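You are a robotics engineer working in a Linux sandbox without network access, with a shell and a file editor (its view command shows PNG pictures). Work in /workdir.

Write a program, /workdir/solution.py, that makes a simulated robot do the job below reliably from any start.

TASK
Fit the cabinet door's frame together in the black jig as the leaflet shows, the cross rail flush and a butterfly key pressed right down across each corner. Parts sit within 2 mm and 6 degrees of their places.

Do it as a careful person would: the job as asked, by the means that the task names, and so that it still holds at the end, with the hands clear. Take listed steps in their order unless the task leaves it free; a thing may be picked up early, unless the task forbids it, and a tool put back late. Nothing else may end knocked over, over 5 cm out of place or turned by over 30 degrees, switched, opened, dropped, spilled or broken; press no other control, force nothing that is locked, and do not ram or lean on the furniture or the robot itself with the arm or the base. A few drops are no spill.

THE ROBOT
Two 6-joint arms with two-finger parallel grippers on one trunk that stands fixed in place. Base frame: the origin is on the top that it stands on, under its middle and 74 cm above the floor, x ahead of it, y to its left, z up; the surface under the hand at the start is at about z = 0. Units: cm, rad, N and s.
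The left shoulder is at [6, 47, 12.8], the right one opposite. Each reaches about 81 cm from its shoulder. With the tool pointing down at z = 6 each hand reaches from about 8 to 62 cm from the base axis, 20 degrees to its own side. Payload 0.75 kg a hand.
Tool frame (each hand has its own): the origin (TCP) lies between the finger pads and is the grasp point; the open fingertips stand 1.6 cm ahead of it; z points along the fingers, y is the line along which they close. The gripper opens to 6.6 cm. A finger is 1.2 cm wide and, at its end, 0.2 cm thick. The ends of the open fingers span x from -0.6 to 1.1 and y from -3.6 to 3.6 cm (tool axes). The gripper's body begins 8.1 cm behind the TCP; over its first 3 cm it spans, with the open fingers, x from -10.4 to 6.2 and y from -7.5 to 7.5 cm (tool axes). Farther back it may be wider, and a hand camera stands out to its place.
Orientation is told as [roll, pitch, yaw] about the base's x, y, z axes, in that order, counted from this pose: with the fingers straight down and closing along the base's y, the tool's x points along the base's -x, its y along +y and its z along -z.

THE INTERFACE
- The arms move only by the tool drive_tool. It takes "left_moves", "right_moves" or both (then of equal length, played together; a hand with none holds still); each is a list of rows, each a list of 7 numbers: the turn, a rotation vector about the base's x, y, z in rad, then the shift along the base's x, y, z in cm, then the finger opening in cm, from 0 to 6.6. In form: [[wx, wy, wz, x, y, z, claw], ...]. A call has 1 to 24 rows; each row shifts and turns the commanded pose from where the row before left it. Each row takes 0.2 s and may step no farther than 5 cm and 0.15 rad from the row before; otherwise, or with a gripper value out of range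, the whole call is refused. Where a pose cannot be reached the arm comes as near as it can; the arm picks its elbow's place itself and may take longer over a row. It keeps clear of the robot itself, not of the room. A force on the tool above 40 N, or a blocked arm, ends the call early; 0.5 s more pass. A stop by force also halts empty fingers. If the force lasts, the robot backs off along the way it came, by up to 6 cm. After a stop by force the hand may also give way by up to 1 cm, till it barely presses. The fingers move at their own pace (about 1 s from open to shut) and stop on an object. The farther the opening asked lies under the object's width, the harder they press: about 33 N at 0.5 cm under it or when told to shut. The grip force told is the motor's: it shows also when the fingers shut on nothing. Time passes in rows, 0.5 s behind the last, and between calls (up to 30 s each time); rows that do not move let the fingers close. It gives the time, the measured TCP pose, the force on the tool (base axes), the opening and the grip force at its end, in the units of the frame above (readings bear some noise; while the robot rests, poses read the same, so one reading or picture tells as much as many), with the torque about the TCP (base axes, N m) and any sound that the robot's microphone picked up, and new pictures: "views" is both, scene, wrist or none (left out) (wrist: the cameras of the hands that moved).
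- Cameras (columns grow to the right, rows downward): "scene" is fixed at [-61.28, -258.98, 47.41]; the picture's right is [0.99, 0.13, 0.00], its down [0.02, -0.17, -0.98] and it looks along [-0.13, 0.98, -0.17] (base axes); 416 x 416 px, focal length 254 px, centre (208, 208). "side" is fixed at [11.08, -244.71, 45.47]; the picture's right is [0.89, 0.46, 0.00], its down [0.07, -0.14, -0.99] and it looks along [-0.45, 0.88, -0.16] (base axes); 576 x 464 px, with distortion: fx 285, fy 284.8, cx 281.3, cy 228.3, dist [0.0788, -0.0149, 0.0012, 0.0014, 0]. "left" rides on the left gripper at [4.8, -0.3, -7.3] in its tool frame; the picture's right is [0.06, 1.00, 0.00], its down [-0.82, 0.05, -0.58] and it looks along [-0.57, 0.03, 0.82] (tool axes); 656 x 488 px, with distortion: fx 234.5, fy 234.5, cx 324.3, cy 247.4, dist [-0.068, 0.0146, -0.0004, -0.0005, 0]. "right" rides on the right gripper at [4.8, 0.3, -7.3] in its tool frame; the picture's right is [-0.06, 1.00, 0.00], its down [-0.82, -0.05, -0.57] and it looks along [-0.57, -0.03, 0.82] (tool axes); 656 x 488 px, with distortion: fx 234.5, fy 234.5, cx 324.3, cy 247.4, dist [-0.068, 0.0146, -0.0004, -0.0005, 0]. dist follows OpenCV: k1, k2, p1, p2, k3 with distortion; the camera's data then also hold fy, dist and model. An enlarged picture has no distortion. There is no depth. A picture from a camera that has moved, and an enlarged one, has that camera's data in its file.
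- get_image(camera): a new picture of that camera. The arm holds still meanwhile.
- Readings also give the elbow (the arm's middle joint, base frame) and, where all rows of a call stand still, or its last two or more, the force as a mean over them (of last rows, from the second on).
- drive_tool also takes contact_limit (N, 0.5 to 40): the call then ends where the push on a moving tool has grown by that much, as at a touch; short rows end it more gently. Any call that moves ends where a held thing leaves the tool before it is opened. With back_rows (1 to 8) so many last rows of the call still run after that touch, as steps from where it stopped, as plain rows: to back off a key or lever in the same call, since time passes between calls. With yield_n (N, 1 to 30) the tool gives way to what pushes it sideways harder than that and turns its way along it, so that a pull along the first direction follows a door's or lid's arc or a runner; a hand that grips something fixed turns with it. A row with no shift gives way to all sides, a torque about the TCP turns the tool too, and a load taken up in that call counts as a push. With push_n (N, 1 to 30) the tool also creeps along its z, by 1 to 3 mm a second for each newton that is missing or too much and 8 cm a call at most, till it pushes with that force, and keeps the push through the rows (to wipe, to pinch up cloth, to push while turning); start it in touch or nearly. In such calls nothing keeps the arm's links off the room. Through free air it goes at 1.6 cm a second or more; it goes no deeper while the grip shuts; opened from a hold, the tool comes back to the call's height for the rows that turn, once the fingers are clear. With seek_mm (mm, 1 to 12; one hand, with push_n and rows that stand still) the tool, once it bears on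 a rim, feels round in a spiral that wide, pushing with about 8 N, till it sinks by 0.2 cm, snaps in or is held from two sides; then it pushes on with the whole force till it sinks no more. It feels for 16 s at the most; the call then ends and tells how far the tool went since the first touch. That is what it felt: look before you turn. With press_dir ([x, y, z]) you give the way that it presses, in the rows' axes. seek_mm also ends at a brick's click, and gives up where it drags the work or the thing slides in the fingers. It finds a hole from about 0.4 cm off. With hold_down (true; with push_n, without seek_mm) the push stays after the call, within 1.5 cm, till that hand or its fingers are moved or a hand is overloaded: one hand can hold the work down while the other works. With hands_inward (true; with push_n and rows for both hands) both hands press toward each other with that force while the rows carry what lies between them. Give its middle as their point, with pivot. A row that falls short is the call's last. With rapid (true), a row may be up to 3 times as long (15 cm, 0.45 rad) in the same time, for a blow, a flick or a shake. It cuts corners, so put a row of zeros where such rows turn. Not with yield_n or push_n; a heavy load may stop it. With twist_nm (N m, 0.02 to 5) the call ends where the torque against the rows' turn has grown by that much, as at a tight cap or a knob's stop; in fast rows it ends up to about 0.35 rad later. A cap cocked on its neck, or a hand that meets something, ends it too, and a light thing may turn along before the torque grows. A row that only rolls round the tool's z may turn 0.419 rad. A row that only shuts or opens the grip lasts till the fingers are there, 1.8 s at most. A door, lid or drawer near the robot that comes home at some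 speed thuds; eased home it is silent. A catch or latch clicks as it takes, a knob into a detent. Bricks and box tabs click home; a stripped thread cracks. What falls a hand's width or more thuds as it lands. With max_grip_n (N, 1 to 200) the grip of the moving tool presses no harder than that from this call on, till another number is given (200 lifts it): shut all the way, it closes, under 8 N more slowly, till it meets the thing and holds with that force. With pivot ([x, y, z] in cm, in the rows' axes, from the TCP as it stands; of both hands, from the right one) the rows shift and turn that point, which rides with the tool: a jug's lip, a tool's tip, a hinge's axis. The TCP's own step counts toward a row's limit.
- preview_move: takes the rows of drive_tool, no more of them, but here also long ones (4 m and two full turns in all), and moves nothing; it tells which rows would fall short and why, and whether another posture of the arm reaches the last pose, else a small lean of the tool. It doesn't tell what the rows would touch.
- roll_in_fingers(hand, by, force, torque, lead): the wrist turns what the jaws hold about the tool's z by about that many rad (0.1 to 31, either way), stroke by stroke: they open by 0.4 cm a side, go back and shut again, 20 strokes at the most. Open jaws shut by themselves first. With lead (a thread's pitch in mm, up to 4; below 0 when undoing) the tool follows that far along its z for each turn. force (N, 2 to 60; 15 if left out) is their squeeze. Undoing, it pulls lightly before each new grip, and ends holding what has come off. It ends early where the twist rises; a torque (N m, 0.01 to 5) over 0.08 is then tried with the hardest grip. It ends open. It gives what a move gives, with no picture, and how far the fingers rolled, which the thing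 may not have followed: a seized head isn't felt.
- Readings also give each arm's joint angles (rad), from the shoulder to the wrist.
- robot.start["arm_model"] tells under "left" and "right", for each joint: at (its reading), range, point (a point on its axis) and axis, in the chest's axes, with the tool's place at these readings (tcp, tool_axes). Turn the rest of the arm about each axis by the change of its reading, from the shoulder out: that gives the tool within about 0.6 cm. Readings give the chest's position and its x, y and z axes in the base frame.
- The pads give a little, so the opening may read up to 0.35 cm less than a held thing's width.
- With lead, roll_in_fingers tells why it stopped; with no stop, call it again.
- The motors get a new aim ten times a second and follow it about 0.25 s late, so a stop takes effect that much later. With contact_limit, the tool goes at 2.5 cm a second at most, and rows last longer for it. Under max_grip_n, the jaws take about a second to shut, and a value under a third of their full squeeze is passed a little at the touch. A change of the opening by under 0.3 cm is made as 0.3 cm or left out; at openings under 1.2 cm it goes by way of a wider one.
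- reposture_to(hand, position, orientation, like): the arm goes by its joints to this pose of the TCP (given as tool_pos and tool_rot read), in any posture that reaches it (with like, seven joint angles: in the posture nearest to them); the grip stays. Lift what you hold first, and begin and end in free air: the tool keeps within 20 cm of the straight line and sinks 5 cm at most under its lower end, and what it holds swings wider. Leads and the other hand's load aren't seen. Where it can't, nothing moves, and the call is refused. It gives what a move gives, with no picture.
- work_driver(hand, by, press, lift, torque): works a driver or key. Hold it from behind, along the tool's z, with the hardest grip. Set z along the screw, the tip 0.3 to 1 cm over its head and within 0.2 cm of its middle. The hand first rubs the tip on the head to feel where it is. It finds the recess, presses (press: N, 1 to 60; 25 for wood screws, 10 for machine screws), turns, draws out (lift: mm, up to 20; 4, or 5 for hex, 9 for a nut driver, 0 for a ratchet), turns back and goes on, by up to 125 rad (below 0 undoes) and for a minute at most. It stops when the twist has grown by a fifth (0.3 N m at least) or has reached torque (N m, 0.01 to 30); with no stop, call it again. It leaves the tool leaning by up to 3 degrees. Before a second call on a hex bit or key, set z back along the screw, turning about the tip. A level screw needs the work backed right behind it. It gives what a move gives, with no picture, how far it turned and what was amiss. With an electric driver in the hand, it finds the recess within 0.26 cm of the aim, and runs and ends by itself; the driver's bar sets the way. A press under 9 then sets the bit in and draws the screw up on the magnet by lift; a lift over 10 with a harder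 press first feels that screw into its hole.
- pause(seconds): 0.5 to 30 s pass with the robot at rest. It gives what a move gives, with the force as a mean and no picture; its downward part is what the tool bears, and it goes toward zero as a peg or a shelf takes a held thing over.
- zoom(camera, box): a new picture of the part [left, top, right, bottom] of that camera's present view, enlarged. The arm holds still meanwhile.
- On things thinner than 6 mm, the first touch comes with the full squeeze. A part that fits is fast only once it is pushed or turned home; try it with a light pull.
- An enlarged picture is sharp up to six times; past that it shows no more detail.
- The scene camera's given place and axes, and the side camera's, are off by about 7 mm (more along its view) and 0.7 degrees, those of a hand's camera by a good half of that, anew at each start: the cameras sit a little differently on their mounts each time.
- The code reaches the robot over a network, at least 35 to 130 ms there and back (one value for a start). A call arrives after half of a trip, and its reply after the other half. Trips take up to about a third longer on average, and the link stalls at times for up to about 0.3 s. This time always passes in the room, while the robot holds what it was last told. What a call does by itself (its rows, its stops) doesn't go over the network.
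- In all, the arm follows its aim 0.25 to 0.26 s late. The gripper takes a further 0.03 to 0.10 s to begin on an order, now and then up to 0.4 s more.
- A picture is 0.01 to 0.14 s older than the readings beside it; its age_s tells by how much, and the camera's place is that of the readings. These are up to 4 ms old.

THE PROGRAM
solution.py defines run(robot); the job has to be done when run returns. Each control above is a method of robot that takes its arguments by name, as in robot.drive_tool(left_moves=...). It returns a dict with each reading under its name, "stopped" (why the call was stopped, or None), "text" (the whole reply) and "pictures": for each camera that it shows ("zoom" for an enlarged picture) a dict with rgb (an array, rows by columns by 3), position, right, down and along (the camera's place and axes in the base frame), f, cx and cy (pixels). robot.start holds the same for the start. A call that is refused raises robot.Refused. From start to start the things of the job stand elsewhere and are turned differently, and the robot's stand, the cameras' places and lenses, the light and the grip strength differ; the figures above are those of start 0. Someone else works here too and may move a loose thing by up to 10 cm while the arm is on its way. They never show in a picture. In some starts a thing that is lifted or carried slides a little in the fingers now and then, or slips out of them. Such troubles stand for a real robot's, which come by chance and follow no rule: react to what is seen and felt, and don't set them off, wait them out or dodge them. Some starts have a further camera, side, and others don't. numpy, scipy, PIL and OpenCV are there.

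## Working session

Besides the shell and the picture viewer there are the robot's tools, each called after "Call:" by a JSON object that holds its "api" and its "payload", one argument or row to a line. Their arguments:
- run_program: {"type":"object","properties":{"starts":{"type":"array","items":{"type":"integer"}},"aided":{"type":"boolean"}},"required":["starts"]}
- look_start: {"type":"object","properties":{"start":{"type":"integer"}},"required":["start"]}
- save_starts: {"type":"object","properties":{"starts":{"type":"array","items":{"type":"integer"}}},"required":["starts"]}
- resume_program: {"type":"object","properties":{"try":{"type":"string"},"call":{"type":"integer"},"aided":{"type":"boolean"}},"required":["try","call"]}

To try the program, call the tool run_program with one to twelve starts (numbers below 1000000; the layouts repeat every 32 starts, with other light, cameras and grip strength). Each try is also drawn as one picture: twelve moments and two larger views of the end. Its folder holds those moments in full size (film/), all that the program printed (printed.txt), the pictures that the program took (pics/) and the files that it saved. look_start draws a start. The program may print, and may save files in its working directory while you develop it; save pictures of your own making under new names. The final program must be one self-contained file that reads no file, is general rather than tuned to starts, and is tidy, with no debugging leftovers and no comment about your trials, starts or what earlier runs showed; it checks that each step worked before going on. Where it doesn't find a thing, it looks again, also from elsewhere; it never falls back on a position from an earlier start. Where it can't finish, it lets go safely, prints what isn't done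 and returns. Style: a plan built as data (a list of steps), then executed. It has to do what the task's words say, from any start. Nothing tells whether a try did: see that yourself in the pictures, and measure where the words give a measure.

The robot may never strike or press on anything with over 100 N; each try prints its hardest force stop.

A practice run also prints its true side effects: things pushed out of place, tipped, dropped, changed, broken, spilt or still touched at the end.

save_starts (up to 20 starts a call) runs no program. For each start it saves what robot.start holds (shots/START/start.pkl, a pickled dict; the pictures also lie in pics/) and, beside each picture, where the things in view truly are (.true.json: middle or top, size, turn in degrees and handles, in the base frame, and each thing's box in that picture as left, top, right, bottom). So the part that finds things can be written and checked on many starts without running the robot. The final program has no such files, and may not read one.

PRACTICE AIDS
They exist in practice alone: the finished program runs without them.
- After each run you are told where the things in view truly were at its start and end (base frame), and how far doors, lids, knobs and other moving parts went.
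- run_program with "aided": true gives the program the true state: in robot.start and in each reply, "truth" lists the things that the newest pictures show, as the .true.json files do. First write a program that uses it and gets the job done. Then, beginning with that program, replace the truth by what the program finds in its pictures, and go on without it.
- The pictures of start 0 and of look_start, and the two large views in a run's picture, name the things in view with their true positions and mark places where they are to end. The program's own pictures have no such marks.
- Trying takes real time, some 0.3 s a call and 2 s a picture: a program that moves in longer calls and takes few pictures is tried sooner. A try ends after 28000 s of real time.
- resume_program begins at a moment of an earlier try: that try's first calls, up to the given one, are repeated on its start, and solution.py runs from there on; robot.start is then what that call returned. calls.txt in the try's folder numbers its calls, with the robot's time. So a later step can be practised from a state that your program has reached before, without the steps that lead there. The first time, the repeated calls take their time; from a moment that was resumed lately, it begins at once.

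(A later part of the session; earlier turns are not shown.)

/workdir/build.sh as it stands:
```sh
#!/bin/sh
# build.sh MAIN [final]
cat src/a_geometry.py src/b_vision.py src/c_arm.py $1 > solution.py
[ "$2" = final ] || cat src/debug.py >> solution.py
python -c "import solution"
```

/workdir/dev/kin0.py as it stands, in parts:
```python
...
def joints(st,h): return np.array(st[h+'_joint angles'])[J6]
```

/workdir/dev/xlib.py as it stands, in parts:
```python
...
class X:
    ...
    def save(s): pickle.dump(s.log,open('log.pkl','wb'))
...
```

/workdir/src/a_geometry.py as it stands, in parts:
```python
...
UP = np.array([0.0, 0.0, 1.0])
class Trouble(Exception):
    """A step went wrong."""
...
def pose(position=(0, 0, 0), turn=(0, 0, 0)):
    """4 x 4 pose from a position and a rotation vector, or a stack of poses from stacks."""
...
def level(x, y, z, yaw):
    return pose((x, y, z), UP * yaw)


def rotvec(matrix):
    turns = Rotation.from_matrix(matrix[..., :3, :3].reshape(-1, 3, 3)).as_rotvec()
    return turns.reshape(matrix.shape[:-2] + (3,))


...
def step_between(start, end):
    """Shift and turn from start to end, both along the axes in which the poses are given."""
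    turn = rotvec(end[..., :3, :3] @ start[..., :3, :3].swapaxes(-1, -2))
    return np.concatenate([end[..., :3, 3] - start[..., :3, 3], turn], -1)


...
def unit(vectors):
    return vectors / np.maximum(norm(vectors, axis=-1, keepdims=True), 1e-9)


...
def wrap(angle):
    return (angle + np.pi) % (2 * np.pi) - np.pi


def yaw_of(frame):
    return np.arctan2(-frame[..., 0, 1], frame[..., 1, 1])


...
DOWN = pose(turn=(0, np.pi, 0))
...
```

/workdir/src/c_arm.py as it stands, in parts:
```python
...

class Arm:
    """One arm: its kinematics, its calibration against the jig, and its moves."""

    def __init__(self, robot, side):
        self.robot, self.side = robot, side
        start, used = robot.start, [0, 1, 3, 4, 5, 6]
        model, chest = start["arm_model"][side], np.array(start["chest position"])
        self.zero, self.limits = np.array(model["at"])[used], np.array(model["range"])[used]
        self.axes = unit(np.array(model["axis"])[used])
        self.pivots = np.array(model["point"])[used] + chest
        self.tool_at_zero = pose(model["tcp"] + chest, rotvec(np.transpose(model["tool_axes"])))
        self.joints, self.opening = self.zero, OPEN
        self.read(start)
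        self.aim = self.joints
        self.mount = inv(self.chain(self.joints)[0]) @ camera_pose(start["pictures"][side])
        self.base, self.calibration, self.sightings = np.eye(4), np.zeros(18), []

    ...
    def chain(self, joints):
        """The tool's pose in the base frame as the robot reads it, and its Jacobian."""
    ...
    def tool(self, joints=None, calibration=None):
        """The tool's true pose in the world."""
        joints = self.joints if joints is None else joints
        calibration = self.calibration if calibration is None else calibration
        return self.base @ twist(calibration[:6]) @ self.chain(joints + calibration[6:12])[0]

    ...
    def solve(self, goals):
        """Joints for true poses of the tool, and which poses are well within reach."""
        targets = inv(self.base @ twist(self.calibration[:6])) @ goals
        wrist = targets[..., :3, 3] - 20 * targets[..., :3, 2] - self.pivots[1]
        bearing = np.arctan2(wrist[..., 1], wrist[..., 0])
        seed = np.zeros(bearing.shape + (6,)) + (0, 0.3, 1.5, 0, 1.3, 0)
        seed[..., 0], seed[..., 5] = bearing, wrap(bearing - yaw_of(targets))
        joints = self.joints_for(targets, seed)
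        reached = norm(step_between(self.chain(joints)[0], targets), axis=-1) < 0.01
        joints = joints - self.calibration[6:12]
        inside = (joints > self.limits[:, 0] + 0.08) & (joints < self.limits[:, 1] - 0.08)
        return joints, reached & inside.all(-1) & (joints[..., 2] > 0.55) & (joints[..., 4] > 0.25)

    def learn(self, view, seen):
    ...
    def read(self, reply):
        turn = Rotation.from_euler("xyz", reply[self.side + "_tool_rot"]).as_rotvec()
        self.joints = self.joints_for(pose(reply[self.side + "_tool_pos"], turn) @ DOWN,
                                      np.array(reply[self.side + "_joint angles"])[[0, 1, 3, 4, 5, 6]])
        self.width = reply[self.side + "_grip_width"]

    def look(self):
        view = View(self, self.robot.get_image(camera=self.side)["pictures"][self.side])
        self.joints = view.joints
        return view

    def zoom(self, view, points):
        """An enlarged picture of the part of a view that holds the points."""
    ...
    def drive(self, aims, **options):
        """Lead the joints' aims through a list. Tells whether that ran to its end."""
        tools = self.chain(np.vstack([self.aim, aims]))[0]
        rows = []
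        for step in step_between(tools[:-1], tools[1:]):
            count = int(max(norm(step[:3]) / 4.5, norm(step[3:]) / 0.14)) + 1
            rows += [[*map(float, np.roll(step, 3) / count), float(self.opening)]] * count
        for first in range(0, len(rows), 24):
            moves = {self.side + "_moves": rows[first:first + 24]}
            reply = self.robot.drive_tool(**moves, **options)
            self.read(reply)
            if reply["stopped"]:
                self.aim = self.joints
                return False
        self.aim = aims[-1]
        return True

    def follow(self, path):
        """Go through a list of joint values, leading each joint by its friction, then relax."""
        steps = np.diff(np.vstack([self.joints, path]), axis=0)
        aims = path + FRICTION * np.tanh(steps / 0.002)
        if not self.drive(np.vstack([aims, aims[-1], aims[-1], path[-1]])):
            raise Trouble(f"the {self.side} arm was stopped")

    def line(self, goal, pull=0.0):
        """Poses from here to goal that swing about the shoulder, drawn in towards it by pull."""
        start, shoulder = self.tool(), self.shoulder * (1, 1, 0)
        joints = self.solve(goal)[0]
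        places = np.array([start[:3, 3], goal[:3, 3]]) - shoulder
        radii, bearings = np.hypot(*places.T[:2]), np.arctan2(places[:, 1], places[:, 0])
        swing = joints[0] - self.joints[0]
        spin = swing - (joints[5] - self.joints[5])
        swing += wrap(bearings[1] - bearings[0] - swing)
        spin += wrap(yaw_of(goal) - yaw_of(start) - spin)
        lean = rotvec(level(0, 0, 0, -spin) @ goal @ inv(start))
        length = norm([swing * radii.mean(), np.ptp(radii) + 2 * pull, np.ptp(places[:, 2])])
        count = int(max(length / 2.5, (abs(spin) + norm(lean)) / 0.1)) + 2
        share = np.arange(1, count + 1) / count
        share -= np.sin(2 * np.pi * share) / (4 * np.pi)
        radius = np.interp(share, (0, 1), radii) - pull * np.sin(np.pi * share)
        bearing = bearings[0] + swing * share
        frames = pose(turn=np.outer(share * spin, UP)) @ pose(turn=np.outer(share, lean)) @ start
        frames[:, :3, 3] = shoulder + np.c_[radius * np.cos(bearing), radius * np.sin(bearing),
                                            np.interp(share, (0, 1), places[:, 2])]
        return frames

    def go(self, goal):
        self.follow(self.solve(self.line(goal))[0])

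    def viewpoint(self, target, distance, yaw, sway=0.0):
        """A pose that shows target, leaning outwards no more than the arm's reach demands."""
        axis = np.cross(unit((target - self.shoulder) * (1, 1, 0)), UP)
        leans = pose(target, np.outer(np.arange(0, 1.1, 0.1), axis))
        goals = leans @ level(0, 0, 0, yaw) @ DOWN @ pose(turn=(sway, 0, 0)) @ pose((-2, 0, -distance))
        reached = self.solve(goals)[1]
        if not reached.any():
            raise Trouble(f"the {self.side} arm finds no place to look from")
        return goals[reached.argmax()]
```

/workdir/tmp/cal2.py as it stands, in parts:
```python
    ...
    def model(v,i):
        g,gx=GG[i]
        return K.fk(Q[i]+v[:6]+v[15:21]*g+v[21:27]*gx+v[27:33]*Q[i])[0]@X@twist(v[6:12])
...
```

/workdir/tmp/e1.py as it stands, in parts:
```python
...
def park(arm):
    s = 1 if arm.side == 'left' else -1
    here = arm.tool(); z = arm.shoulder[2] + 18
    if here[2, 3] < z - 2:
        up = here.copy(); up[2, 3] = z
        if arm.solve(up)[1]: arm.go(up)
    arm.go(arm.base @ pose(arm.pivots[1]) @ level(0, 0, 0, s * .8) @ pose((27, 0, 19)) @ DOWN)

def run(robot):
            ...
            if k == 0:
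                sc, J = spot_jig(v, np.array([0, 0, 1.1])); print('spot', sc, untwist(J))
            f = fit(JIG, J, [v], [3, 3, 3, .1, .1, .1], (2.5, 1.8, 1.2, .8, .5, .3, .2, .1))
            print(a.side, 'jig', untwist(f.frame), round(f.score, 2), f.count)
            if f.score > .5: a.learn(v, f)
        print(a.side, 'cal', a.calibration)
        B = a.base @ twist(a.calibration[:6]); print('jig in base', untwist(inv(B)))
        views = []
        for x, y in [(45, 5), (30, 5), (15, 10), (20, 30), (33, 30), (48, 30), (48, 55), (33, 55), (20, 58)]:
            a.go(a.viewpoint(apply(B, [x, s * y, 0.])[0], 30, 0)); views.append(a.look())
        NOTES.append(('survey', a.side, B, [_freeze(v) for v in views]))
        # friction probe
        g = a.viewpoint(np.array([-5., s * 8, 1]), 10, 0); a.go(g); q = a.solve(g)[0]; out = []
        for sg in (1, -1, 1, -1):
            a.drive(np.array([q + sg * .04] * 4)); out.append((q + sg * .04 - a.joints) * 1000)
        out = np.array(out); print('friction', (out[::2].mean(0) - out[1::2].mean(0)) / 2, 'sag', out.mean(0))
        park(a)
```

```bash
cd /workdir; cat > tmp/lg.py <<'E'
import pickle,sys,numpy as np
sys.path.insert(0,'.')
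from PIL import Image
np.set_printoptions(precision=3,suppress=True,linewidth=200)
def load(run):
    import glob
    d=glob.glob(f'runs/{run}*')[0]; L=pickle.load(open(d+'/log.pkl','rb')); L['dir']=d; return L
def mont(ims,cols,out,sc=1):
    w=int(max(i.shape[1] for i in ims)*sc); h=int(max(i.shape[0] for i in ims)*sc)
    W=Image.new('RGB',(w*cols,h*((len(ims)+cols-1)//cols)))
    for k,i in enumerate(ims):
        I=Image.fromarray(i); W.paste(I.resize((int(I.width*sc),int(I.height*sc)),Image.LANCZOS),((k%cols)*w,(k//cols)*h))
    W.save(out)
E
head -c 1500 runs/009_start0/printed.txt; python - <<'E'
import sys; sys.path[:0]=['tmp']
from lg import *
L=load('009_start0'); st=L['start']; p={h:np.array(st[h+'_tool_pos']) for h in('left','right')}
for i,(n,kw,r) in enumerate(L['log']):
    if n!='drive_tool': continue
    h='left' if 'left_moves' in kw else 'right'; rows=np.array(kw[h+'_moves']); p[h]=p[h]+rows[:,3:6].sum(0)
    print(i+1,h,len(rows),'cmd',p[h],'read',r[h+'_tool_pos'],np.array(r[h+'_joint angles'])[[0,1,3,4,5,6]])
print(L['log'][0][2]['text']); print(L['log'][1][2]['text'])
E
```

```text
  [1] TEXT ["left hand out of reach, approached as far as the arm can: row 15 (row 15: the arm would meet the robot's body; short by 1.3 cm and 0.017 rad)"]
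  [2] TEXT ["left hand out of reach, approached as far as the arm can: row 1 (row 1: the arm would meet the robot's body; short by 3.6 cm and 0.017 rad)"]
  [3] TEXT ['left hand out of reach, approached as far as the arm can: row 10 (row 10: the arm is stretched; short by 1.2 cm and 0.0 rad)']
  [7] TEXT ['left hand out of reach, approached as far as the arm can: row 1 (row 1: the arm is stretched; short by 3.6 cm and 0.035 rad)']
spot 0.6146134 [34.6   -3.2    1.2    0.     0.     0.105]
  [10] TEXT ['left hand out of reach, approached as far as the arm can: row 1 (row 1: the arm is stretched; short by 3.0 cm and 0.035 rad)']
spot 0.6147903 [34.4 -3.4  1.2  0.   0.   0. ]
  [12] TEXT ['left hand out of reach, approached as far as the arm can: row 1 (row 1: the arm is stretched; short by 3.6 cm and 0.07 rad)']
spot 0.6275582 [-0.2  0.2  0.   0.   0.   0. ]
left jig [ 0.686  0.258 -0.469  0.01   0.055  0.058] 0.79 436
  [14] TEXT ['left hand out of reach, approached as far as the arm can: row 1 (row 1: the arm is stretched; short by 3.2 cm and 0.07 rad)']
left jig [-0.035  0.038  0.49  -0.007  0.     0.001] 0.81 418
  [16] TEXT ['left hand out of reach, approached as far as the arm can: row 1 (row 1: the arm is stretched; short by 3.7 cm and 0.087 rad)']
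left jig [ 0.005  0.01  -0.255  0.002  0.    -0.001] 0.81 424
  [18] 1 left 24 cmd [-23.789  14.938  24.409] read [1.51, -0.47, 21.85] [ 1.667  0.469  0.935 -0.005  1.777  1.773]
2 left 24 cmd [-2.964 78.079 29.352] read [1.51, -0.46, 21.85] [ 1.667  0.469  0.937 -0.005  1.777  1.775]
3 left 24 cmd [24.675 66.081 31.899] read [18.02, -3.03, 24.0] [ 1.339  0.798  0.269 -0.009  2.098  1.536]
4 left 1 cmd [24.811 66.379 31.82 ] read [18.16, -3.15, 22.8] [ 1.335  0.761  0.386 -0.005  2.033  1.534]
5 right 8 cmd [ 33.21 -25.3   30.82] read [33.36, -25.17, 30.67] [0.674 0.021 1.279 0.    1.866 0.667]
6 right 23 cmd [ 24.811 -66.359  31.82 ] read [24.89, -66.12, 32.02] [-0.799 -0.255  1.534  0.01   1.866  0.007]
7 left 24 cmd [30.331  9.619 31.604] read [18.21, -3.16, 23.8] [ 1.333  0.799  0.274 -0.005  2.087  1.534]
8 left 4 cmd [30.852 10.086 31.911] read [18.49, -2.76, 24.03] [ 1.326  0.726  0.408 -0.003  2.019  1.51 ]
10 left 15 cmd [32.19   4.542 31.253] read [18.55, -3.16, 23.91] [ 1.326  0.812  0.244 -0.002  2.1    1.515]
12 left 14 cmd [31.287  4.167 30.187] read [18.48, -3.17, 23.85] [ 1.328  0.808  0.255 -0.002  2.094  1.525]
14 left 14 cmd [33.531  2.745 25.803] read [17.82, -3.37, 23.2] [1.34  0.812 0.274 0.002 2.089 1.548]
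16 left 16 cmd [33.367  0.01  23.86 ] read [17.78, -3.35, 23.28] [1.34  0.815 0.264 0.002 2.096 1.55 ]
18 left 24 cmd [32.911  1.119 25.861] read [16.6, -3.41, 23.21] [1.363 0.841 0.215 0.002 2.133 1.546]
20 left 24 cmd [29.086 -1.969 23.744] read [15.87, -3.47, 22.99] [1.377 0.831 0.243 0.002 2.122 1.499]
21 left 1 cmd [28.969 -2.265 23.482] read [15.91, -3.63, 22.57] [1.377 0.824 0.271 0.002 2.103 1.499]
23 left 24 cmd [31.62   0.579 26.349] read [15.74, -3.69, 22.7] [ 1.382  0.848  0.22  -0.002  2.129  1.494]
24 left 3 cmd [31.573  0.294 26.108] read [15.69, -3.97, 21.01] [ 1.384  0.831  0.319 -0.002  2.075  1.496]
26 left 24 cmd [35.388 -0.998 18.512] read [15.68, -3.96, 21.05] [ 1.384  0.826  0.326 -0.002  2.07   1.496]
28 left 21 cmd [39.583 11.212 28.953] read [14.59, -3.69, 22.33] [1.403 0.84  0.253 0.    2.124 1.515]
30 left 19 cmd [29.154  7.637 29.968] read [14.35, -3.93, 21.51] [1.408 0.833 0.297 0.002 2.098 1.522]
32 left 15 cmd [15.684 10.383 30.087] read [14.01, -3.85, 21.93] [1.414 0.843 0.26  0.002 2.121 1.529]
34 left 22 cmd [20.663 29.751 30.084] read [14.0, -3.89, 21.82] [1.414 0.845 0.262 0.002 2.121 1.529]
36 left 24 cmd [33.579 28.701 29.932] read [14.0, -3.92, 21.75] [1.415 0.845 0.262 0.002 2.119 1.529]
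37 left 4 cmd [33.799 29.387 30.087] read [13.91, -3.28, 21.5] [1.414 0.731 0.492 0.002 2.007 1.529]
39 left 24 cmd [43.112 22.227 28.564] read [13.66, -4.12, 21.54] [1.421 0.84  0.283 0.002 2.103 1.536]
40 left 9 cmd [46.133 30.333 30.054] read [16.19, 4.03, 22.66] [ 1.344  0.339  1.117 -0.012  1.747  1.44 ]
42 left 24 cmd [46.307 28.522 26.958] read [6.84, -4.83, 20.62] [1.552 0.834 0.328 0.009 2.075 1.663]
43 left 15 cmd [49.492 53.841 30.083] read [9.98, 20.56, 23.86] [ 1.426 -0.262  1.817 -0.005  1.649  1.518]
45 left 24 cmd [-9.115 24.085 24.925] read [-3.11, 10.09, 22.12] [1.808 0.154 1.405 0.009 1.705 1.925]
46 left 24 cmd [ 7.897 76.489 28.228] read [-3.12, 10.11, 22.14] [1.808 0.154 1.403 0.009 1.709 1.925]
47 left 22 cmd [34.632 53.731 30.085] read [-1.63, 9.48, 21.91] [ 1.772  0.169  1.389 -0.002  1.714  1.768]
time: 3.6
left_tool_pos: [1.51, -0.47, 21.85]
left_tool_rot: [0.038, -0.014, 0.108]
left_contact_force: [0.5, -14.9, 0.9]
left_torque: [0.03, 0.11, 0.03]
left_grip_width: 6.6
left_gripper_force: 0.0
left_joint angles: [1.667, 0.469, 0.0, 0.935, -0.005, 1.777, 1.773]
left_elbow: [4.21, 28.2, 36.91]
left hand out of reach, approached as far as the arm can: row 15 (row 15: the arm would meet the robot's body; short by 1.3 cm and 0.017 rad)
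right_tool_pos: [33.21, -25.3, 21.62]
right_tool_rot: [-0.012, 0.014, 0.005]
right_contact_force: [-1.6, 0.1, -0.6]
right_torque: [0.04, 0.05, 0.04]
right_grip_width: 6.6
right_gripper_force: 0.1
right_joint angles: [0.674, -0.024, 0.0, 1.641, 0.0, 1.545, 0.667]
right_elbow: [10.12, -43.81, 42.92]
left joints allow a turn about the tool's z of: [0.873, -0.698]
chest position: [0.0, 0.01, 12.82]
chest axes: [[1.0, 0.0, 0.0], [0.0, 1.0, 0.0], [0.0, 0.0, 1.0]]
time: 4.4
left_tool_pos: [1.51, -0.46, 21.85]
left_tool_rot: [0.038, -0.014, 0.11]
left_contact_force: [-0.6, -18.2, 4.0]
left_torque: [0.22, 0.08, 0.08]
left_grip_width: 6.6
left_gripper_force: 0.1
left_joint angles: [1.667, 0.469, 0.0, 0.937, -0.005, 1.777, 1.775]
left_elbow: [4.21, 28.2, 36.91]
left hand out of reach, approached as far as the arm can: row 1 (row 1: the arm would meet the robot's body; short by 3.6 cm and 0.017 rad)
right_tool_pos: [33.21, -25.3, 21.62]
right_tool_rot: [-0.012, 0.014, 0.005]
right_contact_force: [-0.1, 0.2, 0.0]
right_torque: [0.03, 0.07, 0.07]
right_grip_width: 6.6
right_gripper_force: 0.1
right_joint angles: [0.674, -0.024, 0.0, 1.641, 0.0, 1.545, 0.667]
right_elbow: [10.12, -43.81, 42.92]
left joints allow a turn about the tool's z of: [0.873, -0.698]
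chest position: [0.0, 0.01, 12.82]
chest axes: [[1.0, 0.0, 0.0], [0.0, 1.0, 0.0], [0.0, 0.0, 1.0]]
```

```bash
cd /workdir; python - <<'E'
s=open('src/c_arm.py').read()
s=s.replace('''        self.axes = unit(np.array(model["axis"])[used])
''','''        self.axes = unit(np.array(model["axis"])[used])
        self.sense = np.sign(self.axes[0, 2])
''')
s=s.replace("seed[..., 0], seed[..., 5] = bearing, wrap(bearing - yaw_of(targets))","seed[..., 0], seed[..., 5] = self.sense * bearing, self.sense * wrap(bearing - yaw_of(targets))")
s=s.replace('''        swing = joints[0] - self.joints[0]
        spin = swing - (joints[5] - self.joints[5])
''','''        swing = self.sense * (joints[0] - self.joints[0])
        spin = swing - self.sense * (joints[5] - self.joints[5])
''')
s=s.replace('''            if reply["stopped"]:
''','''            if reply["stopped"] or "out of reach" in reply["text"]:
''')
s=s.replace('''        self.follow(self.solve(self.line(goal))[0])
''','''        path, reached = self.solve(self.line(goal))
        if not reached[-1]:
            raise Trouble(f"the {self.side} arm cannot get there")
        self.follow(path)
''')
open('src/c_arm.py','w').write(s)
E
cat > tmp/e2.py <<'E'
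def run(robot):
    from PIL import Image
    for c,b in (('scene',[190,150,290,250]),):
        Image.fromarray(robot.zoom(camera=c,box=b)['pictures']['zoom']['rgb']).save('z.png')
    a=Arm(robot,'right'); l=Arm(robot,'left')
    l.go(pose(l.pivots[1]) @ level(0, 0, 0, .8) @ pose((27, 0, 19)) @ DOWN)
    a.go(level(25,-15,25,np.pi/2*1.6)@DOWN); a.look()
    a.go(level(25,-25,25,np.pi/2*2)@DOWN@pose(turn=(0,.0,0))); a.look()
    a.go(level(25,-10,20,0)@DOWN@pose(turn=(0,.7,0))); a.look()
    a.go(level(25,-20,22,0)@DOWN)
    for yaw in (0,1.57,-1.57):
      for z in (3,22):
        for y in (-25,-20,-15,-10,-5,0):
            g=level(25,y,z,yaw)@DOWN; s=step_between(a.chain(a.aim)[0],g)
            rows=[[*map(float,np.roll(s,3)),6.6]]+[[0,0,0,-1.5,0,0,6.6]]*23
            t=robot.preview_move(right_moves=rows)['text']; print(yaw,z,y,t[:230].replace('\n',' | '))
E
./build.sh tmp/e2.py
```

```text
(no output)
```

Call:
{"api": "run_program", "payload": {
  "starts": [0],
  "aided": true
}}

```text
start 0: the program ran to its end; ended at 33 s after 48 calls; force stops 0; side effects: none; picture: runs/010_start0/film.png
truly, at the start (base frame, cm): long maple rail middle [34.6, 17.5, 0.9], turned 175.0 degrees; long maple rail middle [37.6, 25.2, 0.9], turned 1.0 degrees; short maple side middle [28.0, -26.0, 0.9], turned -5.0 degrees; short maple side middle [39.4, -33.7, 0.9], turned 172.0 degrees; walnut cross rail middle [28.7, 37.5, 0.9], turned 178.0 degrees; walnut butterfly key middle [25.3, -38.2, 1.0], turned 110.0 degrees; walnut butterfly key middle [22.2, -44.6, 1.0], turned 51.0 degrees; walnut butterfly key middle [35.6, -47.4, 1.0], turned 120.0 degrees; walnut butterfly key middle [43.2, -39.6, 1.0], turned 5.0 degrees; cabinet door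 leaflet middle [62.0, -3.3, 13.3], turned -89.0 degrees
truly, at the end (base frame, cm): long maple rail middle [34.6, 17.5, 0.9], turned 175.0 degrees; long maple rail middle [37.6, 25.2, 0.9], turned 1.0 degrees; short maple side middle [28.0, -26.0, 0.9], turned -5.0 degrees; short maple side middle [39.4, -33.7, 0.9], turned 172.0 degrees; walnut cross rail middle [28.7, 37.5, 0.9], turned 178.0 degrees; walnut butterfly key middle [25.3, -38.2, 1.0], turned 110.0 degrees; walnut butterfly key middle [22.2, -44.6, 1.0], turned 51.0 degrees; walnut butterfly key middle [35.6, -47.4, 1.0], turned 120.0 degrees; walnut butterfly key middle [43.2, -39.6, 1.0], turned 5.0 degrees; worn sanding sleeve middle [38.0, 61.0, 12.4], turned -90.0 degrees; blue scrap tray middle [34.0, 83.5, 1.8], turned -90.0 degrees; new sanding sleeve middle [31.0, 43.5, 3.8], turned -90.0 degrees; cabinet door leaflet middle [62.0, -3.3, 13.3], turned -89.0 degrees
nd (1 is at the shoulder); short by 0.9 cm and 0.0 rad; another posture of the arm reaches the last pose)
  [44] TEXT ['right hand would fall short: row 13, 14, 15, 16, 17, 18, 19, 20, 21, 22, 23, 24 (row 13: joint 6 at its end (1 is at the shoulder); short by 1.3 cm and 0.0 rad; another posture of the arm reaches the last pose)']
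-1.57 22 -20 right hand would fall short: row 13, 14, 15, 16, 17, 18, 19, 20, 21, 22, 23, 24 (row 13: joint 6 at its end (1 is at the shoulder); short by 1.3 cm and 0.0 rad; another posture of the arm reaches the last pose)
  [45] TEXT ['right hand would fall short: row 13, 14, 15, 16, 17, 18, 19, 20, 21, 22, 23, 24 (row 13: joint 6 at its end (1 is at the shoulder); short by 1.6 cm and 0.0 rad; another posture of the arm reaches the last pose)']
-1.57 22 -15 right hand would fall short: row 13, 14, 15, 16, 17, 18, 19, 20, 21, 22, 23, 24 (row 13: joint 6 at its end (1 is at the shoulder); short by 1.6 cm and 0.0 rad; another posture of the arm reaches the last pose)
  [46] TEXT ['right hand would fall short: row 13, 14, 15, 16, 17, 18, 19, 20, 21, 22, 23, 24 (row 13: joint 6 at its end (1 is at the shoulder); short by 1.8 cm and 0.017 rad; another posture of the arm reaches the last pose)']
-1.57 22 -10 right hand would fall short: row 13, 14, 15, 16, 17, 18, 19, 20, 21, 22, 23, 24 (row 13: joint 6 at its end (1 is at the shoulder); short by 1.8 cm and 0.017 rad; another posture of the arm reaches the last pose)
  [47] TEXT ['right hand would fall short: row 12, 13, 14, 15, 16, 17, 18, 19, 20, 21, 22, 23, 24 (row 12: joint 6 at its end (1 is at the shoulder); short by 0.7 cm and 0.0 rad; no clear posture reaches the last pose from here; it does with the tool turned by [0.192, -0.192, 0.0] rad about the base axes)']
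-1.57 22 -5 right hand would fall short: row 12, 13, 14, 15, 16, 17, 18, 19, 20, 21, 22, 23, 24 (row 12: joint 6 at its end (1 is at the shoulder); short by 0.7 cm and 0.0 rad; no clear posture reaches the last pose from here; it does with th
  [48] TEXT ['right hand would fall short: row 12, 13, 14, 15, 16, 17, 18, 19, 20, 21, 22, 23, 24 (row 12: joint 6 at its end (1 is at the shoulder); short by 0.9 cm and 0.0 rad; no clear posture reaches the last pose from here)']
-1.57 22 0 right hand would fall short: row 12, 13, 14, 15, 16, 17, 18, 19, 20, 21, 22, 23, 24 (row 12: joint 6 at its end (1 is at the shoulder); short by 0.9 cm and 0.0 rad; no clear posture reaches the last pose from here)
calls 48 real 14 s, cpu 1 s
```

```bash
cd /workdir; grep -v TEXT runs/010_start0/printed.txt | sed -E 's/row ([0-9]+), [0-9, ]+\(/ (/' | cut -c1-150; python - <<'E'
import sys; sys.path[:0]=['tmp']
from lg import *
import glob
f=sorted(glob.glob('runs/010_start0/pics/*right.png'))[1:]
mont([np.array(Image.open('runs/010_start0/z.png').convert('RGB'))]+[np.array(Image.open(x).convert('RGB'))[::-1,::-1] for x in f],2,'tmp/a.png')
E
```

```text
0 3 -25 every row is in reach
0 3 -20 every row is in reach
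0 3 -15 every row is in reach
0 3 -10 right hand would fall short:  (row 17: the arm would meet the robot's body; short by 0.7 cm and 0.0 rad; another posture of the arm reaches th
0 3 -5 right hand would fall short:  (row 14: the arm would meet the robot's body; short by 1.3 cm and 0.0 rad; another posture of the arm reaches the
0 3 0 right hand would fall short:  (row 13: the arm would meet the robot's body; short by 0.6 cm and 0.0 rad; no clear posture reaches the last pose 
0 22 -25 every row is in reach
0 22 -20 every row is in reach
0 22 -15 every row is in reach
0 22 -10 every row is in reach
0 22 -5 right hand would fall short:  (row 19: the arm would meet the robot's body; short by 0.8 cm and 0.0 rad; no clear posture reaches the last pos
0 22 0 right hand would fall short:  (row 18: the arm would meet the robot's body; short by 1.6 cm and 0.0 rad; no clear posture reaches the last pose
1.57 3 -25 every row is in reach
1.57 3 -20 every row is in reach
1.57 3 -15 every row is in reach
1.57 3 -10 right hand would fall short:  (row 17: the arm would meet the robot's body; short by 1.9 cm and 0.0 rad; another posture of the arm reaches
1.57 3 -5 right hand would fall short:  (row 13: the arm would meet the robot's body; short by 1.4 cm and 0.0 rad; another posture of the arm reaches 
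1.57 3 0 right hand would fall short:  (row 12: the arm would meet the robot's body; short by 1.3 cm and 0.0 rad; no clear posture reaches the last po
1.57 22 -25 every row is in reach
1.57 22 -20 every row is in reach
1.57 22 -15 every row is in reach
1.57 22 -10 right hand would fall short:  (row 21: the arm would meet the robot's body; short by 1.5 cm and 0.0 rad; no clear posture reaches the last
1.57 22 -5 right hand would fall short:  (row 21: the arm would meet the robot's body; short by 1.4 cm and 0.0 rad; no clear posture reaches the last 
1.57 22 0 right hand would fall short:  (row 17: the arm would meet the robot's body; short by 1.4 cm and 0.0 rad; no clear posture reaches the last p
-1.57 3 -25 right hand would fall short:  (row 13: joint 6 at its end (1 is at the shoulder); short by 0.9 cm and 0.0 rad; another posture of the arm 
-1.57 3 -20 right hand would fall short:  (row 13: joint 6 at its end (1 is at the shoulder); short by 1.3 cm and 0.0 rad; another posture of the arm 
-1.57 3 -15 right hand would fall short:  (row 13: joint 6 at its end (1 is at the shoulder); short by 1.7 cm and 0.0 rad; another posture of the arm 
-1.57 3 -10 right hand would fall short:  (row 13: joint 6 at its end (1 is at the shoulder); short by 1.8 cm and 0.017 rad; another posture of the ar
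-1.57 3 -5 right hand would fall short:  (row 12: joint 6 at its end (1 is at the shoulder); short by 0.8 cm and 0.017 rad; another posture of the arm
-1.57 3 0 right hand would fall short:  (row 12: the arm would meet the robot's body; short by 1.4 cm and 0.0 rad; no clear posture reaches the last p
-1.57 22 -25 right hand would fall short:  (row 13: joint 6 at its end (1 is at the shoulder); short by 0.9 cm and 0.0 rad; another posture of the arm
-1.57 22 -20 right hand would fall short:  (row 13: joint 6 at its end (1 is at the shoulder); short by 1.3 cm and 0.0 rad; another posture of the arm
-1.57 22 -15 right hand would fall short:  (row 13: joint 6 at its end (1 is at the shoulder); short by 1.6 cm and 0.0 rad; another posture of the arm
-1.57 22 -10 right hand would fall short:  (row 13: joint 6 at its end (1 is at the shoulder); short by 1.8 cm and 0.017 rad; another posture of the a
-1.57 22 -5 right hand would fall short:  (row 12: joint 6 at its end (1 is at the shoulder); short by 0.7 cm and 0.0 rad; no clear posture reaches th
-1.57 22 0 right hand would fall short:  (row 12: joint 6 at its end (1 is at the shoulder); short by 0.9 cm and 0.0 rad; no clear posture reaches the
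calls 48 real 14 s, cpu 1 s
```

View /workdir/tmp/a.png

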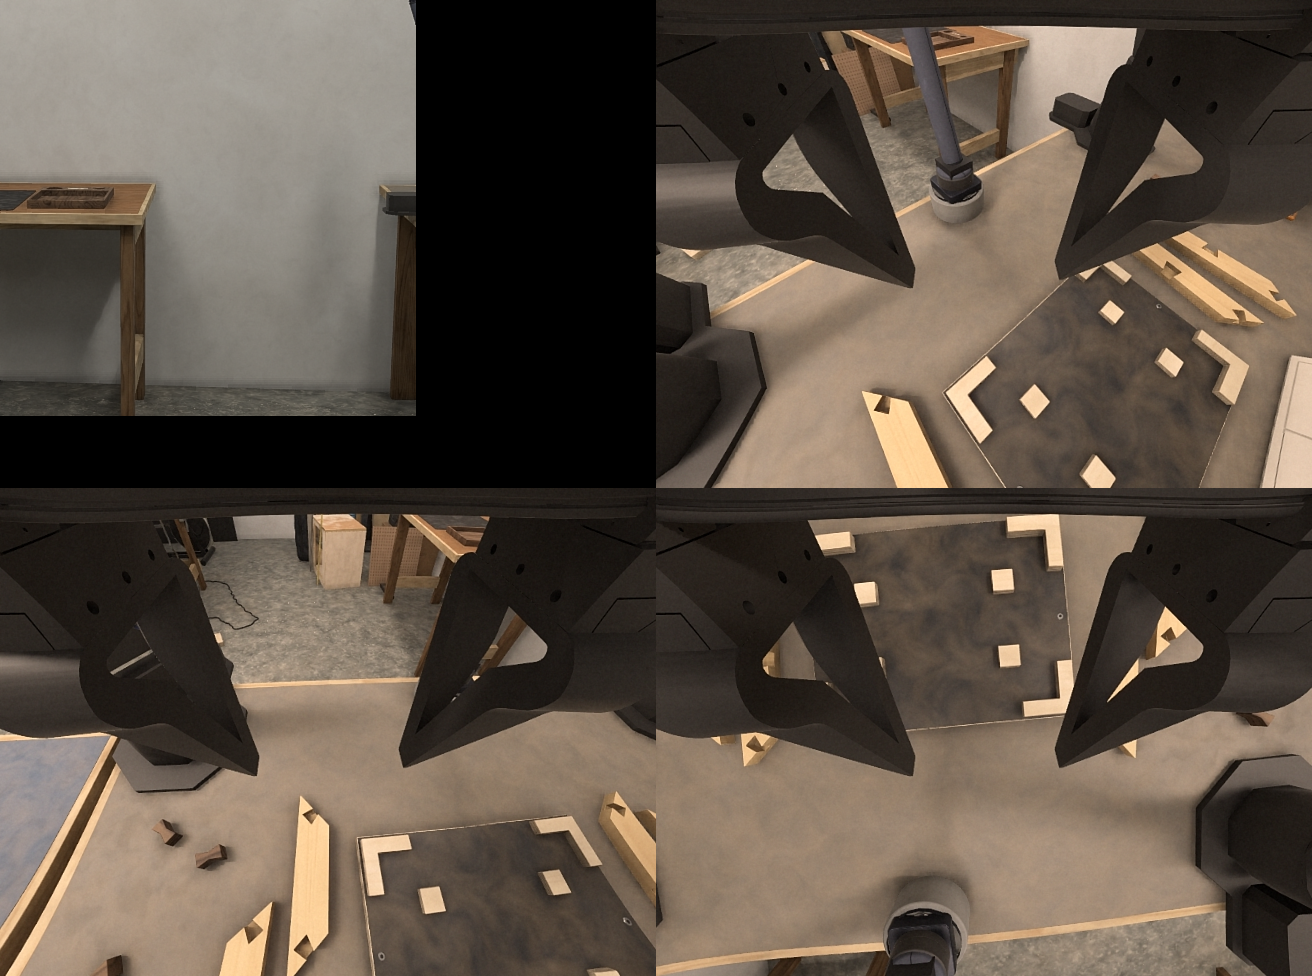

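```bash
cd /workdir; sed -i 's/(15, 10), (20, 30)/(17, 10), (20, 30)/; s/(20, 58)\]/(22, 62)]/' tmp/e1.py; ./build.sh tmp/e1.py
```

```text
(no output)
```

Call:
{"api": "run_program", "payload": {
  "starts": [0],
  "aided": true
}}

```text
start 0: the program ran to its end; ended at 39 s after 18 calls; force stops 0; side effects: none; picture: runs/011_start0/film.png
truly, at the start (base frame, cm): long maple rail middle [34.6, 17.5, 0.9], turned 175.0 degrees; long maple rail middle [37.6, 25.2, 0.9], turned 1.0 degrees; short maple side middle [28.0, -26.0, 0.9], turned -5.0 degrees; short maple side middle [39.4, -33.7, 0.9], turned 172.0 degrees; walnut cross rail middle [28.7, 37.5, 0.9], turned 178.0 degrees; walnut butterfly key middle [25.3, -38.2, 1.0], turned 110.0 degrees; walnut butterfly key middle [22.2, -44.6, 1.0], turned 51.0 degrees; walnut butterfly key middle [35.6, -47.4, 1.0], turned 120.0 degrees; walnut butterfly key middle [43.2, -39.6, 1.0], turned 5.0 degrees; cabinet door leaflet middle [62.0, -3.3, 13.3], turned -89.0 degrees
truly, at the end (base frame, cm): long maple rail middle [34.6, 17.5, 0.9], turned 175.0 degrees; long maple rail middle [37.6, 25.2, 0.9], turned 1.0 degrees; short maple side middle [28.0, -26.0, 0.9], turned -5.0 degrees; short maple side middle [39.4, -33.7, 0.9], turned 172.0 degrees; walnut cross rail middle [28.7, 37.5, 0.9], turned 178.0 degrees; walnut butterfly key middle [25.3, -38.2, 1.0], turned 110.0 degrees; walnut butterfly key middle [22.2, -44.6, 1.0], turned 51.0 degrees; walnut butterfly key middle [35.6, -47.4, 1.0], turned 120.0 degrees; walnut butterfly key middle [43.2, -39.6, 1.0], turned 5.0 degrees; cabinet door leaflet middle [62.0, -3.3, 13.3], turned -89.0 degrees; maple guide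 bar middle [29.5, -87.0, 0.9], turned 0.0 degrees
spot 0.90173197 [34.6   -5.2    1.2    0.     0.     0.105]
spot 0.8666871 [34.    -5.     1.2    0.     0.     0.105]
spot 0.91109383 [0.2 0.2 0.  0.  0.  0. ]
left jig [ 0.296  0.183  0.107 -0.019  0.077 -0.038] 0.81 575
left jig [-0.231 -0.085 -0.053  0.005  0.003 -0.003] 0.78 509
left jig [-0.169 -0.003 -0.195  0.004  0.013 -0.002] 0.83 522
left jig [ 0.188 -0.098  0.169 -0.001 -0.005  0.002] 0.72 381
  [18] TEXT ['left hand out of reach, approached as far as the arm can: row 6 (row 6: the arm is stretched; short by 0.2 cm and 0.07 rad)']
Traceback (most recent call last):
  File "solution.py", line 652, in run
    try: _run(rec)
         ~~~~^^^^^
  File "solution.py", line 596, in run
    a.go(a.viewpoint(np.array([-1., 0, 1]), d, yaw, sway)); v = a.look()
    ~~~~^^^^^^^^^^^^^^^^^^^^^^^^^^^^^^^^^^^^^^^^^^^^^^^^^^
  File "solution.py", line 560, in go
    self.follow(path)
    ~~~~~~~~~~~^^^^^^
  File "solution.py", line 532, in follow
    raise Trouble(f"the {self.side} arm was stopped")
<run_path>.Trouble: the left arm was stopped
calls 18 real 15 s, cpu 2 s
```

```bash
cd /workdir; cat runs/011_start0/printed.txt
```

```text
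spot 0.90173197 [34.6   -5.2    1.2    0.     0.     0.105]
spot 0.8666871 [34.    -5.     1.2    0.     0.     0.105]
spot 0.91109383 [0.2 0.2 0.  0.  0.  0. ]
left jig [ 0.296  0.183  0.107 -0.019  0.077 -0.038] 0.81 575
left jig [-0.231 -0.085 -0.053  0.005  0.003 -0.003] 0.78 509
left jig [-0.169 -0.003 -0.195  0.004  0.013 -0.002] 0.83 522
left jig [ 0.188 -0.098  0.169 -0.001 -0.005  0.002] 0.72 381
  [18] TEXT ['left hand out of reach, approached as far as the arm can: row 6 (row 6: the arm is stretched; short by 0.2 cm and 0.07 rad)']
Traceback (most recent call last):
  File "solution.py", line 652, in run
    try: _run(rec)
         ~~~~^^^^^
  File "solution.py", line 596, in run
    a.go(a.viewpoint(np.array([-1., 0, 1]), d, yaw, sway)); v = a.look()
    ~~~~^^^^^^^^^^^^^^^^^^^^^^^^^^^^^^^^^^^^^^^^^^^^^^^^^^
  File "solution.py", line 560, in go
    self.follow(path)
    ~~~~~~~~~~~^^^^^^
  File "solution.py", line 532, in follow
    raise Trouble(f"the {self.side} arm was stopped")
<run_path>.Trouble: the left arm was stopped
calls 18 real 15 s, cpu 2 s
```

```bash
cd /workdir; python - <<'E'
s=open('src/c_arm.py').read()
s=s.replace('''        """Joints for true poses of the tool, and which poses are well within reach."""''','''        """Joints for true poses of the tool, and the play that they leave to their limits."""''')
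s=s.replace('''        wrist = targets[..., :3, 3] - 20 * targets[..., :3, 2] - self.pivots[1]
''','''        wrist = wrist_of(targets) - self.pivots[1]
''')
s=s.replace('''        inside = (joints > self.limits[:, 0] + 0.08) & (joints < self.limits[:, 1] - 0.08)
        return joints, reached & inside.all(-1) & (joints[..., 2] > 0.55) & (joints[..., 4] > 0.25)
''','''        play = np.minimum(joints - self.limits[:, 0], self.limits[:, 1] - joints).min(-1)
        play = np.min([play, (joints[..., 2] - 0.3) / 3, (joints[..., 4] - 0.1) / 2], axis=0)
        return joints, np.where(reached, play, -1)
''')
s=s.replace('''

class Arm:''','''AMPLE_PLAY, LEAST_PLAY = 0.08, 0.02  # to a joint's limit: where the arm works, and on its way


def wrist_of(tool):
    return tool[..., :3, 3] - 20 * tool[..., :3, 2]


class Arm:''')
a=s.index('    def line('); b=s.index('    def viewpoint(')
s=s[:a]+'''    def line(self, goal, pull=0.0):
        """Poses from here to goal that swing the wrist about the shoulder, drawn in by pull."""
        start, joints = self.tool(), self.solve(goal)[0]
        wrists = wrist_of(np.array([start, goal])) - self.shoulder
        radii, bearings = np.hypot(*wrists.T[:2]), np.arctan2(wrists[:, 1], wrists[:, 0])
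        swing = self.sense * (joints[0] - self.joints[0])
        spin = swing - self.sense * (joints[5] - self.joints[5])
        swing += wrap(bearings[1] - bearings[0] - swing)
        spin += wrap(yaw_of(goal) - yaw_of(start) - spin)
        lean = rotvec(level(0, 0, 0, -spin) @ goal @ inv(start))
        length = norm([swing * radii.mean(), np.ptp(radii) + 2 * pull, np.ptp(wrists[:, 2])])
        count = int(max(length / 2.5, (abs(spin) + norm(lean)) / 0.1)) + 2
        share = np.arange(1, count + 1) / count
        share -= np.sin(2 * np.pi * share) / (4 * np.pi)
        radius = np.interp(share, (0, 1), radii) - pull * np.sin(np.pi * share)
        bearing = bearings[0] + swing * share
        frames = pose(turn=np.outer(share * spin, UP)) @ pose(turn=np.outer(share, lean)) @ start
        wrists = self.shoulder + radius[:, None] * np.c_[np.cos(bearing), np.sin(bearing), 0 * share]
        frames[:, :3, 3] += wrists - wrist_of(frames)
        frames[:, 2, 3] = np.interp(share, (0, 1), (start[2, 3], goal[2, 3]))
        return frames

    def go(self, goal):
        path, play = self.solve(self.line(goal))
        if play[-1] < LEAST_PLAY or play.min() < -0.5:
            raise Trouble(f"the {self.side} arm cannot get there")
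        self.follow(path)

'''+s[b:]
s=s.replace("reached = self.solve(goals)[1]\n","reached = self.solve(goals)[1] > AMPLE_PLAY\n")
open('src/c_arm.py','w').write(s)
E
sed -i 's/if arm.solve(up)\[1\]:/if arm.solve(up)[1] > .02:/' tmp/e1.py; ./build.sh tmp/e1.py
```

```text
(no output)
```

Call:
{"api": "run_program", "payload": {
  "starts": [0,2],
  "aided": true
}}

```text
start 0: the program ran to its end; ended at 180 s after 93 calls; force stops 0; side effects: none; picture: runs/012_start0/film.png
truly, at the start (base frame, cm): long maple rail middle [34.6, 17.5, 0.9], turned 175.0 degrees; long maple rail middle [37.6, 25.2, 0.9], turned 1.0 degrees; short maple side middle [28.0, -26.0, 0.9], turned -5.0 degrees; short maple side middle [39.4, -33.7, 0.9], turned 172.0 degrees; walnut cross rail middle [28.7, 37.5, 0.9], turned 178.0 degrees; walnut butterfly key middle [25.3, -38.2, 1.0], turned 110.0 degrees; walnut butterfly key middle [22.2, -44.6, 1.0], turned 51.0 degrees; walnut butterfly key middle [35.6, -47.4, 1.0], turned 120.0 degrees; walnut butterfly key middle [43.2, -39.6, 1.0], turned 5.0 degrees; cabinet door leaflet middle [62.0, -3.3, 13.3], turned -89.0 degrees
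truly, at the end (base frame, cm): long maple rail middle [34.6, 17.5, 0.9], turned 175.0 degrees; long maple rail middle [37.6, 25.2, 0.9], turned 1.0 degrees; short maple side middle [28.0, -26.0, 0.9], turned -5.0 degrees; short maple side middle [39.4, -33.7, 0.9], turned 172.0 degrees; walnut cross rail middle [28.7, 37.5, 0.9], turned 178.0 degrees; walnut butterfly key middle [25.3, -38.2, 1.0], turned 110.0 degrees; walnut butterfly key middle [22.2, -44.6, 1.0], turned 51.0 degrees; walnut butterfly key middle [35.6, -47.4, 1.0], turned 120.0 degrees; walnut butterfly key middle [43.2, -39.6, 1.0], turned 5.0 degrees; spindle knob middle [38.0, 61.0, 18.7], turned -90.0 degrees; clamping washer middle [38.0, 61.0, 17.0], turned -90.0 degrees; worn sanding sleeve middle [38.0, 61.0, 12.4], turned -90.0 degrees; blue scrap tray middle [34.0, 83.5, 1.8], turned -90.0 degrees; new sanding sleeve middle [31.0, 43.5, 3.8], turned -90.0 degrees; maple guide bar middle [29.5, -87.0, 0.9], turned 0.0 degrees; sanding machine leaflet middle [62.4, 82.5, 13.3], turned -90.0 degrees
spot 0.8995188 [34.6   -5.2    1.2    0.     0.     0.105]
spot 0.85939646 [34.    -5.     1.2    0.     0.     0.105]
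spot 0.89551383 [-0.2  0.2  0.   0.   0.   0. ]
left jig [ 0.146  0.26   0.032 -0.018  0.079 -0.04 ] 0.78 554
left jig [-0.097 -0.093  0.046  0.005  0.002 -0.002] 0.78 512
left jig [ 0.089 -0.022 -0.023  0.003  0.002 -0.001] 0.83 523
left jig [ 0.041 -0.011  0.017  0.002  0.002  0.001] 0.72 400
left jig [ 0.009 -0.038  0.135 -0.005 -0.006  0.001] 0.85 536
left jig [ 0.04   0.006 -0.023 -0.003  0.001 -0.001] 0.83 413
left jig [-0.025 -0.052  0.033 -0.     0.001  0.001] 0.85 297
left cal [-3.923 -4.083 -0.106  0.002 -0.001  0.085  0.     0.01  -0.002 -0.065 -0.035 -0.069  0.266  0.313  0.067  0.007  0.001  0.002]
jig in base [37.711 -4.114  1.261 -0.002  0.001  0.02 ]
friction [ 3.753 14.945  2.582  3.455  3.039  6.105] sag [  0.482   5.881 -20.697   0.949   7.696   1.335]
spot 0.84686905 [ 2.2   -2.2    0.     0.     0.    -0.105]
right jig [ 2.403 -2.02  -1.037 -0.041  0.019 -0.087] 0.8 579
right jig [-0.044 -0.189  0.068  0.002  0.004  0.001] 0.77 499
right jig [-0.111  0.09   0.038 -0.001  0.    -0.002] 0.85 515
right jig [-0.31   0.048 -0.198  0.     0.003  0.003] 0.83 428
right jig [-0.008 -0.015  0.025  0.002 -0.001 -0.001] 0.8 528
right jig [ 0.07   0.054  0.042 -0.     0.004 -0.   ] 0.68 399
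right jig [-0.047 -0.027  0.105  0.001  0.    -0.   ] 0.78 342
right cal [-3.279 -4.055 -0.227 -0.    -0.001  0.099  0.     0.003 -0.006  0.013 -0.05   0.016  0.032  0.096 -0.915  0.001 -0.007 -0.004]
jig in base [37.002 -4.643  1.399  0.     0.001  0.005]
friction [ 1.429 13.569  4.882  4.15   1.794  4.001] sag [-5.854  1.832 -9.061  5.392 -0.8   -5.909]
calls 93 real 71 s, cpu 3 s

start 2: the program ran to its end; ended at 183 s after 91 calls; force stops 0; side effects: none; picture: runs/012_start2/film.png
truly, at the start (base frame, cm): long maple rail middle [27.1, -5.9, 0.9], turned 0.0 degrees; long maple rail middle [21.4, 5.0, 0.9], turned -162.0 degrees; short maple side middle [15.5, -28.2, 0.9], turned -121.0 degrees; short maple side middle [13.0, -66.7, 0.9], turned 167.0 degrees; walnut cross rail middle [45.0, 12.9, 0.9], turned 149.0 degrees; walnut butterfly key middle [33.4, -54.3, 1.0], turned 80.0 degrees; walnut butterfly key middle [16.2, -55.3, 1.0], turned 68.0 degrees; walnut butterfly key middle [51.8, -69.8, 1.0], turned -156.0 degrees; walnut butterfly key middle [45.1, -46.2, 1.0], turned -95.0 degrees; new sanding sleeve middle [31.0, 23.5, 3.8], turned -90.0 degrees; cabinet door leaflet middle [61.7, -27.1, 13.3], turned -87.0 degrees; worn sanding sleeve middle [38.0, 41.0, 12.4], turned -90.0 degrees
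truly, at the end (base frame, cm): long maple rail middle [27.1, -5.9, 0.9], turned 0.0 degrees; long maple rail middle [21.4, 5.0, 0.9], turned -162.0 degrees; short maple side middle [15.5, -28.2, 0.9], turned -121.0 degrees; short maple side middle [13.0, -66.7, 0.9], turned 167.0 degrees; walnut cross rail middle [45.0, 12.9, 0.9], turned 149.0 degrees; walnut butterfly key middle [33.4, -54.3, 1.0], turned 80.0 degrees; walnut butterfly key middle [16.2, -55.3, 1.0], turned 68.0 degrees; walnut butterfly key middle [45.1, -46.2, 1.0], turned -95.0 degrees; blue scrap tray middle [34.0, 63.5, 1.8], turned -90.0 degrees; worn sanding sleeve middle [38.0, 41.0, 12.4], turned -90.0 degrees; sanding machine leaflet middle [62.4, 62.5, 13.3], turned -90.0 degrees
spot 0.74959123 [ 36.514 -26.543  -2.858   0.      0.      0.   ]
spot 0.70870584 [ 36.714 -23.943   1.2     0.      0.      0.   ]
spot 0.7405475 [0.2 0.2 0.  0.  0.  0. ]
left jig [ 0.388 -0.474 -0.684  0.037 -0.023 -0.029] 0.75 621
left jig [0.033 0.028 0.081 0.003 0.    0.003] 0.74 492
left jig [ 0.319  0.282 -0.103  0.002 -0.004  0.002] 0.88 524
left jig [-0.131 -0.116  0.036 -0.003  0.001 -0.002] 0.83 367
left jig [ 0.    -0.006  0.009  0.     0.001 -0.001] 0.82 554
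left jig [ 0.011 -0.024 -0.024 -0.001 -0.002  0.   ] 0.85 507
left jig [-0.013  0.02   0.059  0.001 -0.     0.   ] 0.83 404
left cal [ 0.345  1.128 -0.243  0.    -0.     0.008 -0.     0.006 -0.01   0.02  -0.025  0.029  0.396 -0.045 -0.673  0.001  0.003 -0.   ]
jig in base [ 36.159 -25.374   1.437  -0.      0.     -0.008]
friction [-0.734 20.239 -3.76   3.85   8.546  3.745] sag [ -0.537  11.8   -40.695  -1.439  20.979  -1.634]
spot 0.82012963 [-2.2 -0.2  0.   0.   0.   0. ]
right jig [-2.273 -0.07   0.161  0.05   0.05  -0.012] 0.72 539
right jig [ 0.018 -0.027  0.002  0.003 -0.001  0.003] 0.74 515
right jig [ 0.219  0.327  0.095  0.005 -0.006  0.   ] 0.84 528
right jig [-0.031 -0.175  0.008 -0.001  0.    -0.001] 0.77 424
right jig [-0.03   0.025 -0.037 -0.001  0.001  0.001] 0.8 528
right jig [-0.021 -0.045 -0.043 -0.     0.003 -0.001] 0.77 411
right jig [-0.061  0.024  0.026  0.002  0.001  0.001] 0.8 366
right cal [-0.386  1.124 -0.199 -0.005 -0.003  0.022  0.     0.002  0.004 -0.066 -0.015 -0.009  0.279 -0.139 -0.139 -0.001  0.    -0.001]
jig in base [ 36.538 -25.892   1.168   0.005   0.003  -0.022]
friction [3.526 6.715 5.828 2.96  2.949 2.47 ] sag [ -2.217   0.314 -11.048   5.011   6.303  -3.469]
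calls 91 real 70 s, cpu 3 s
```

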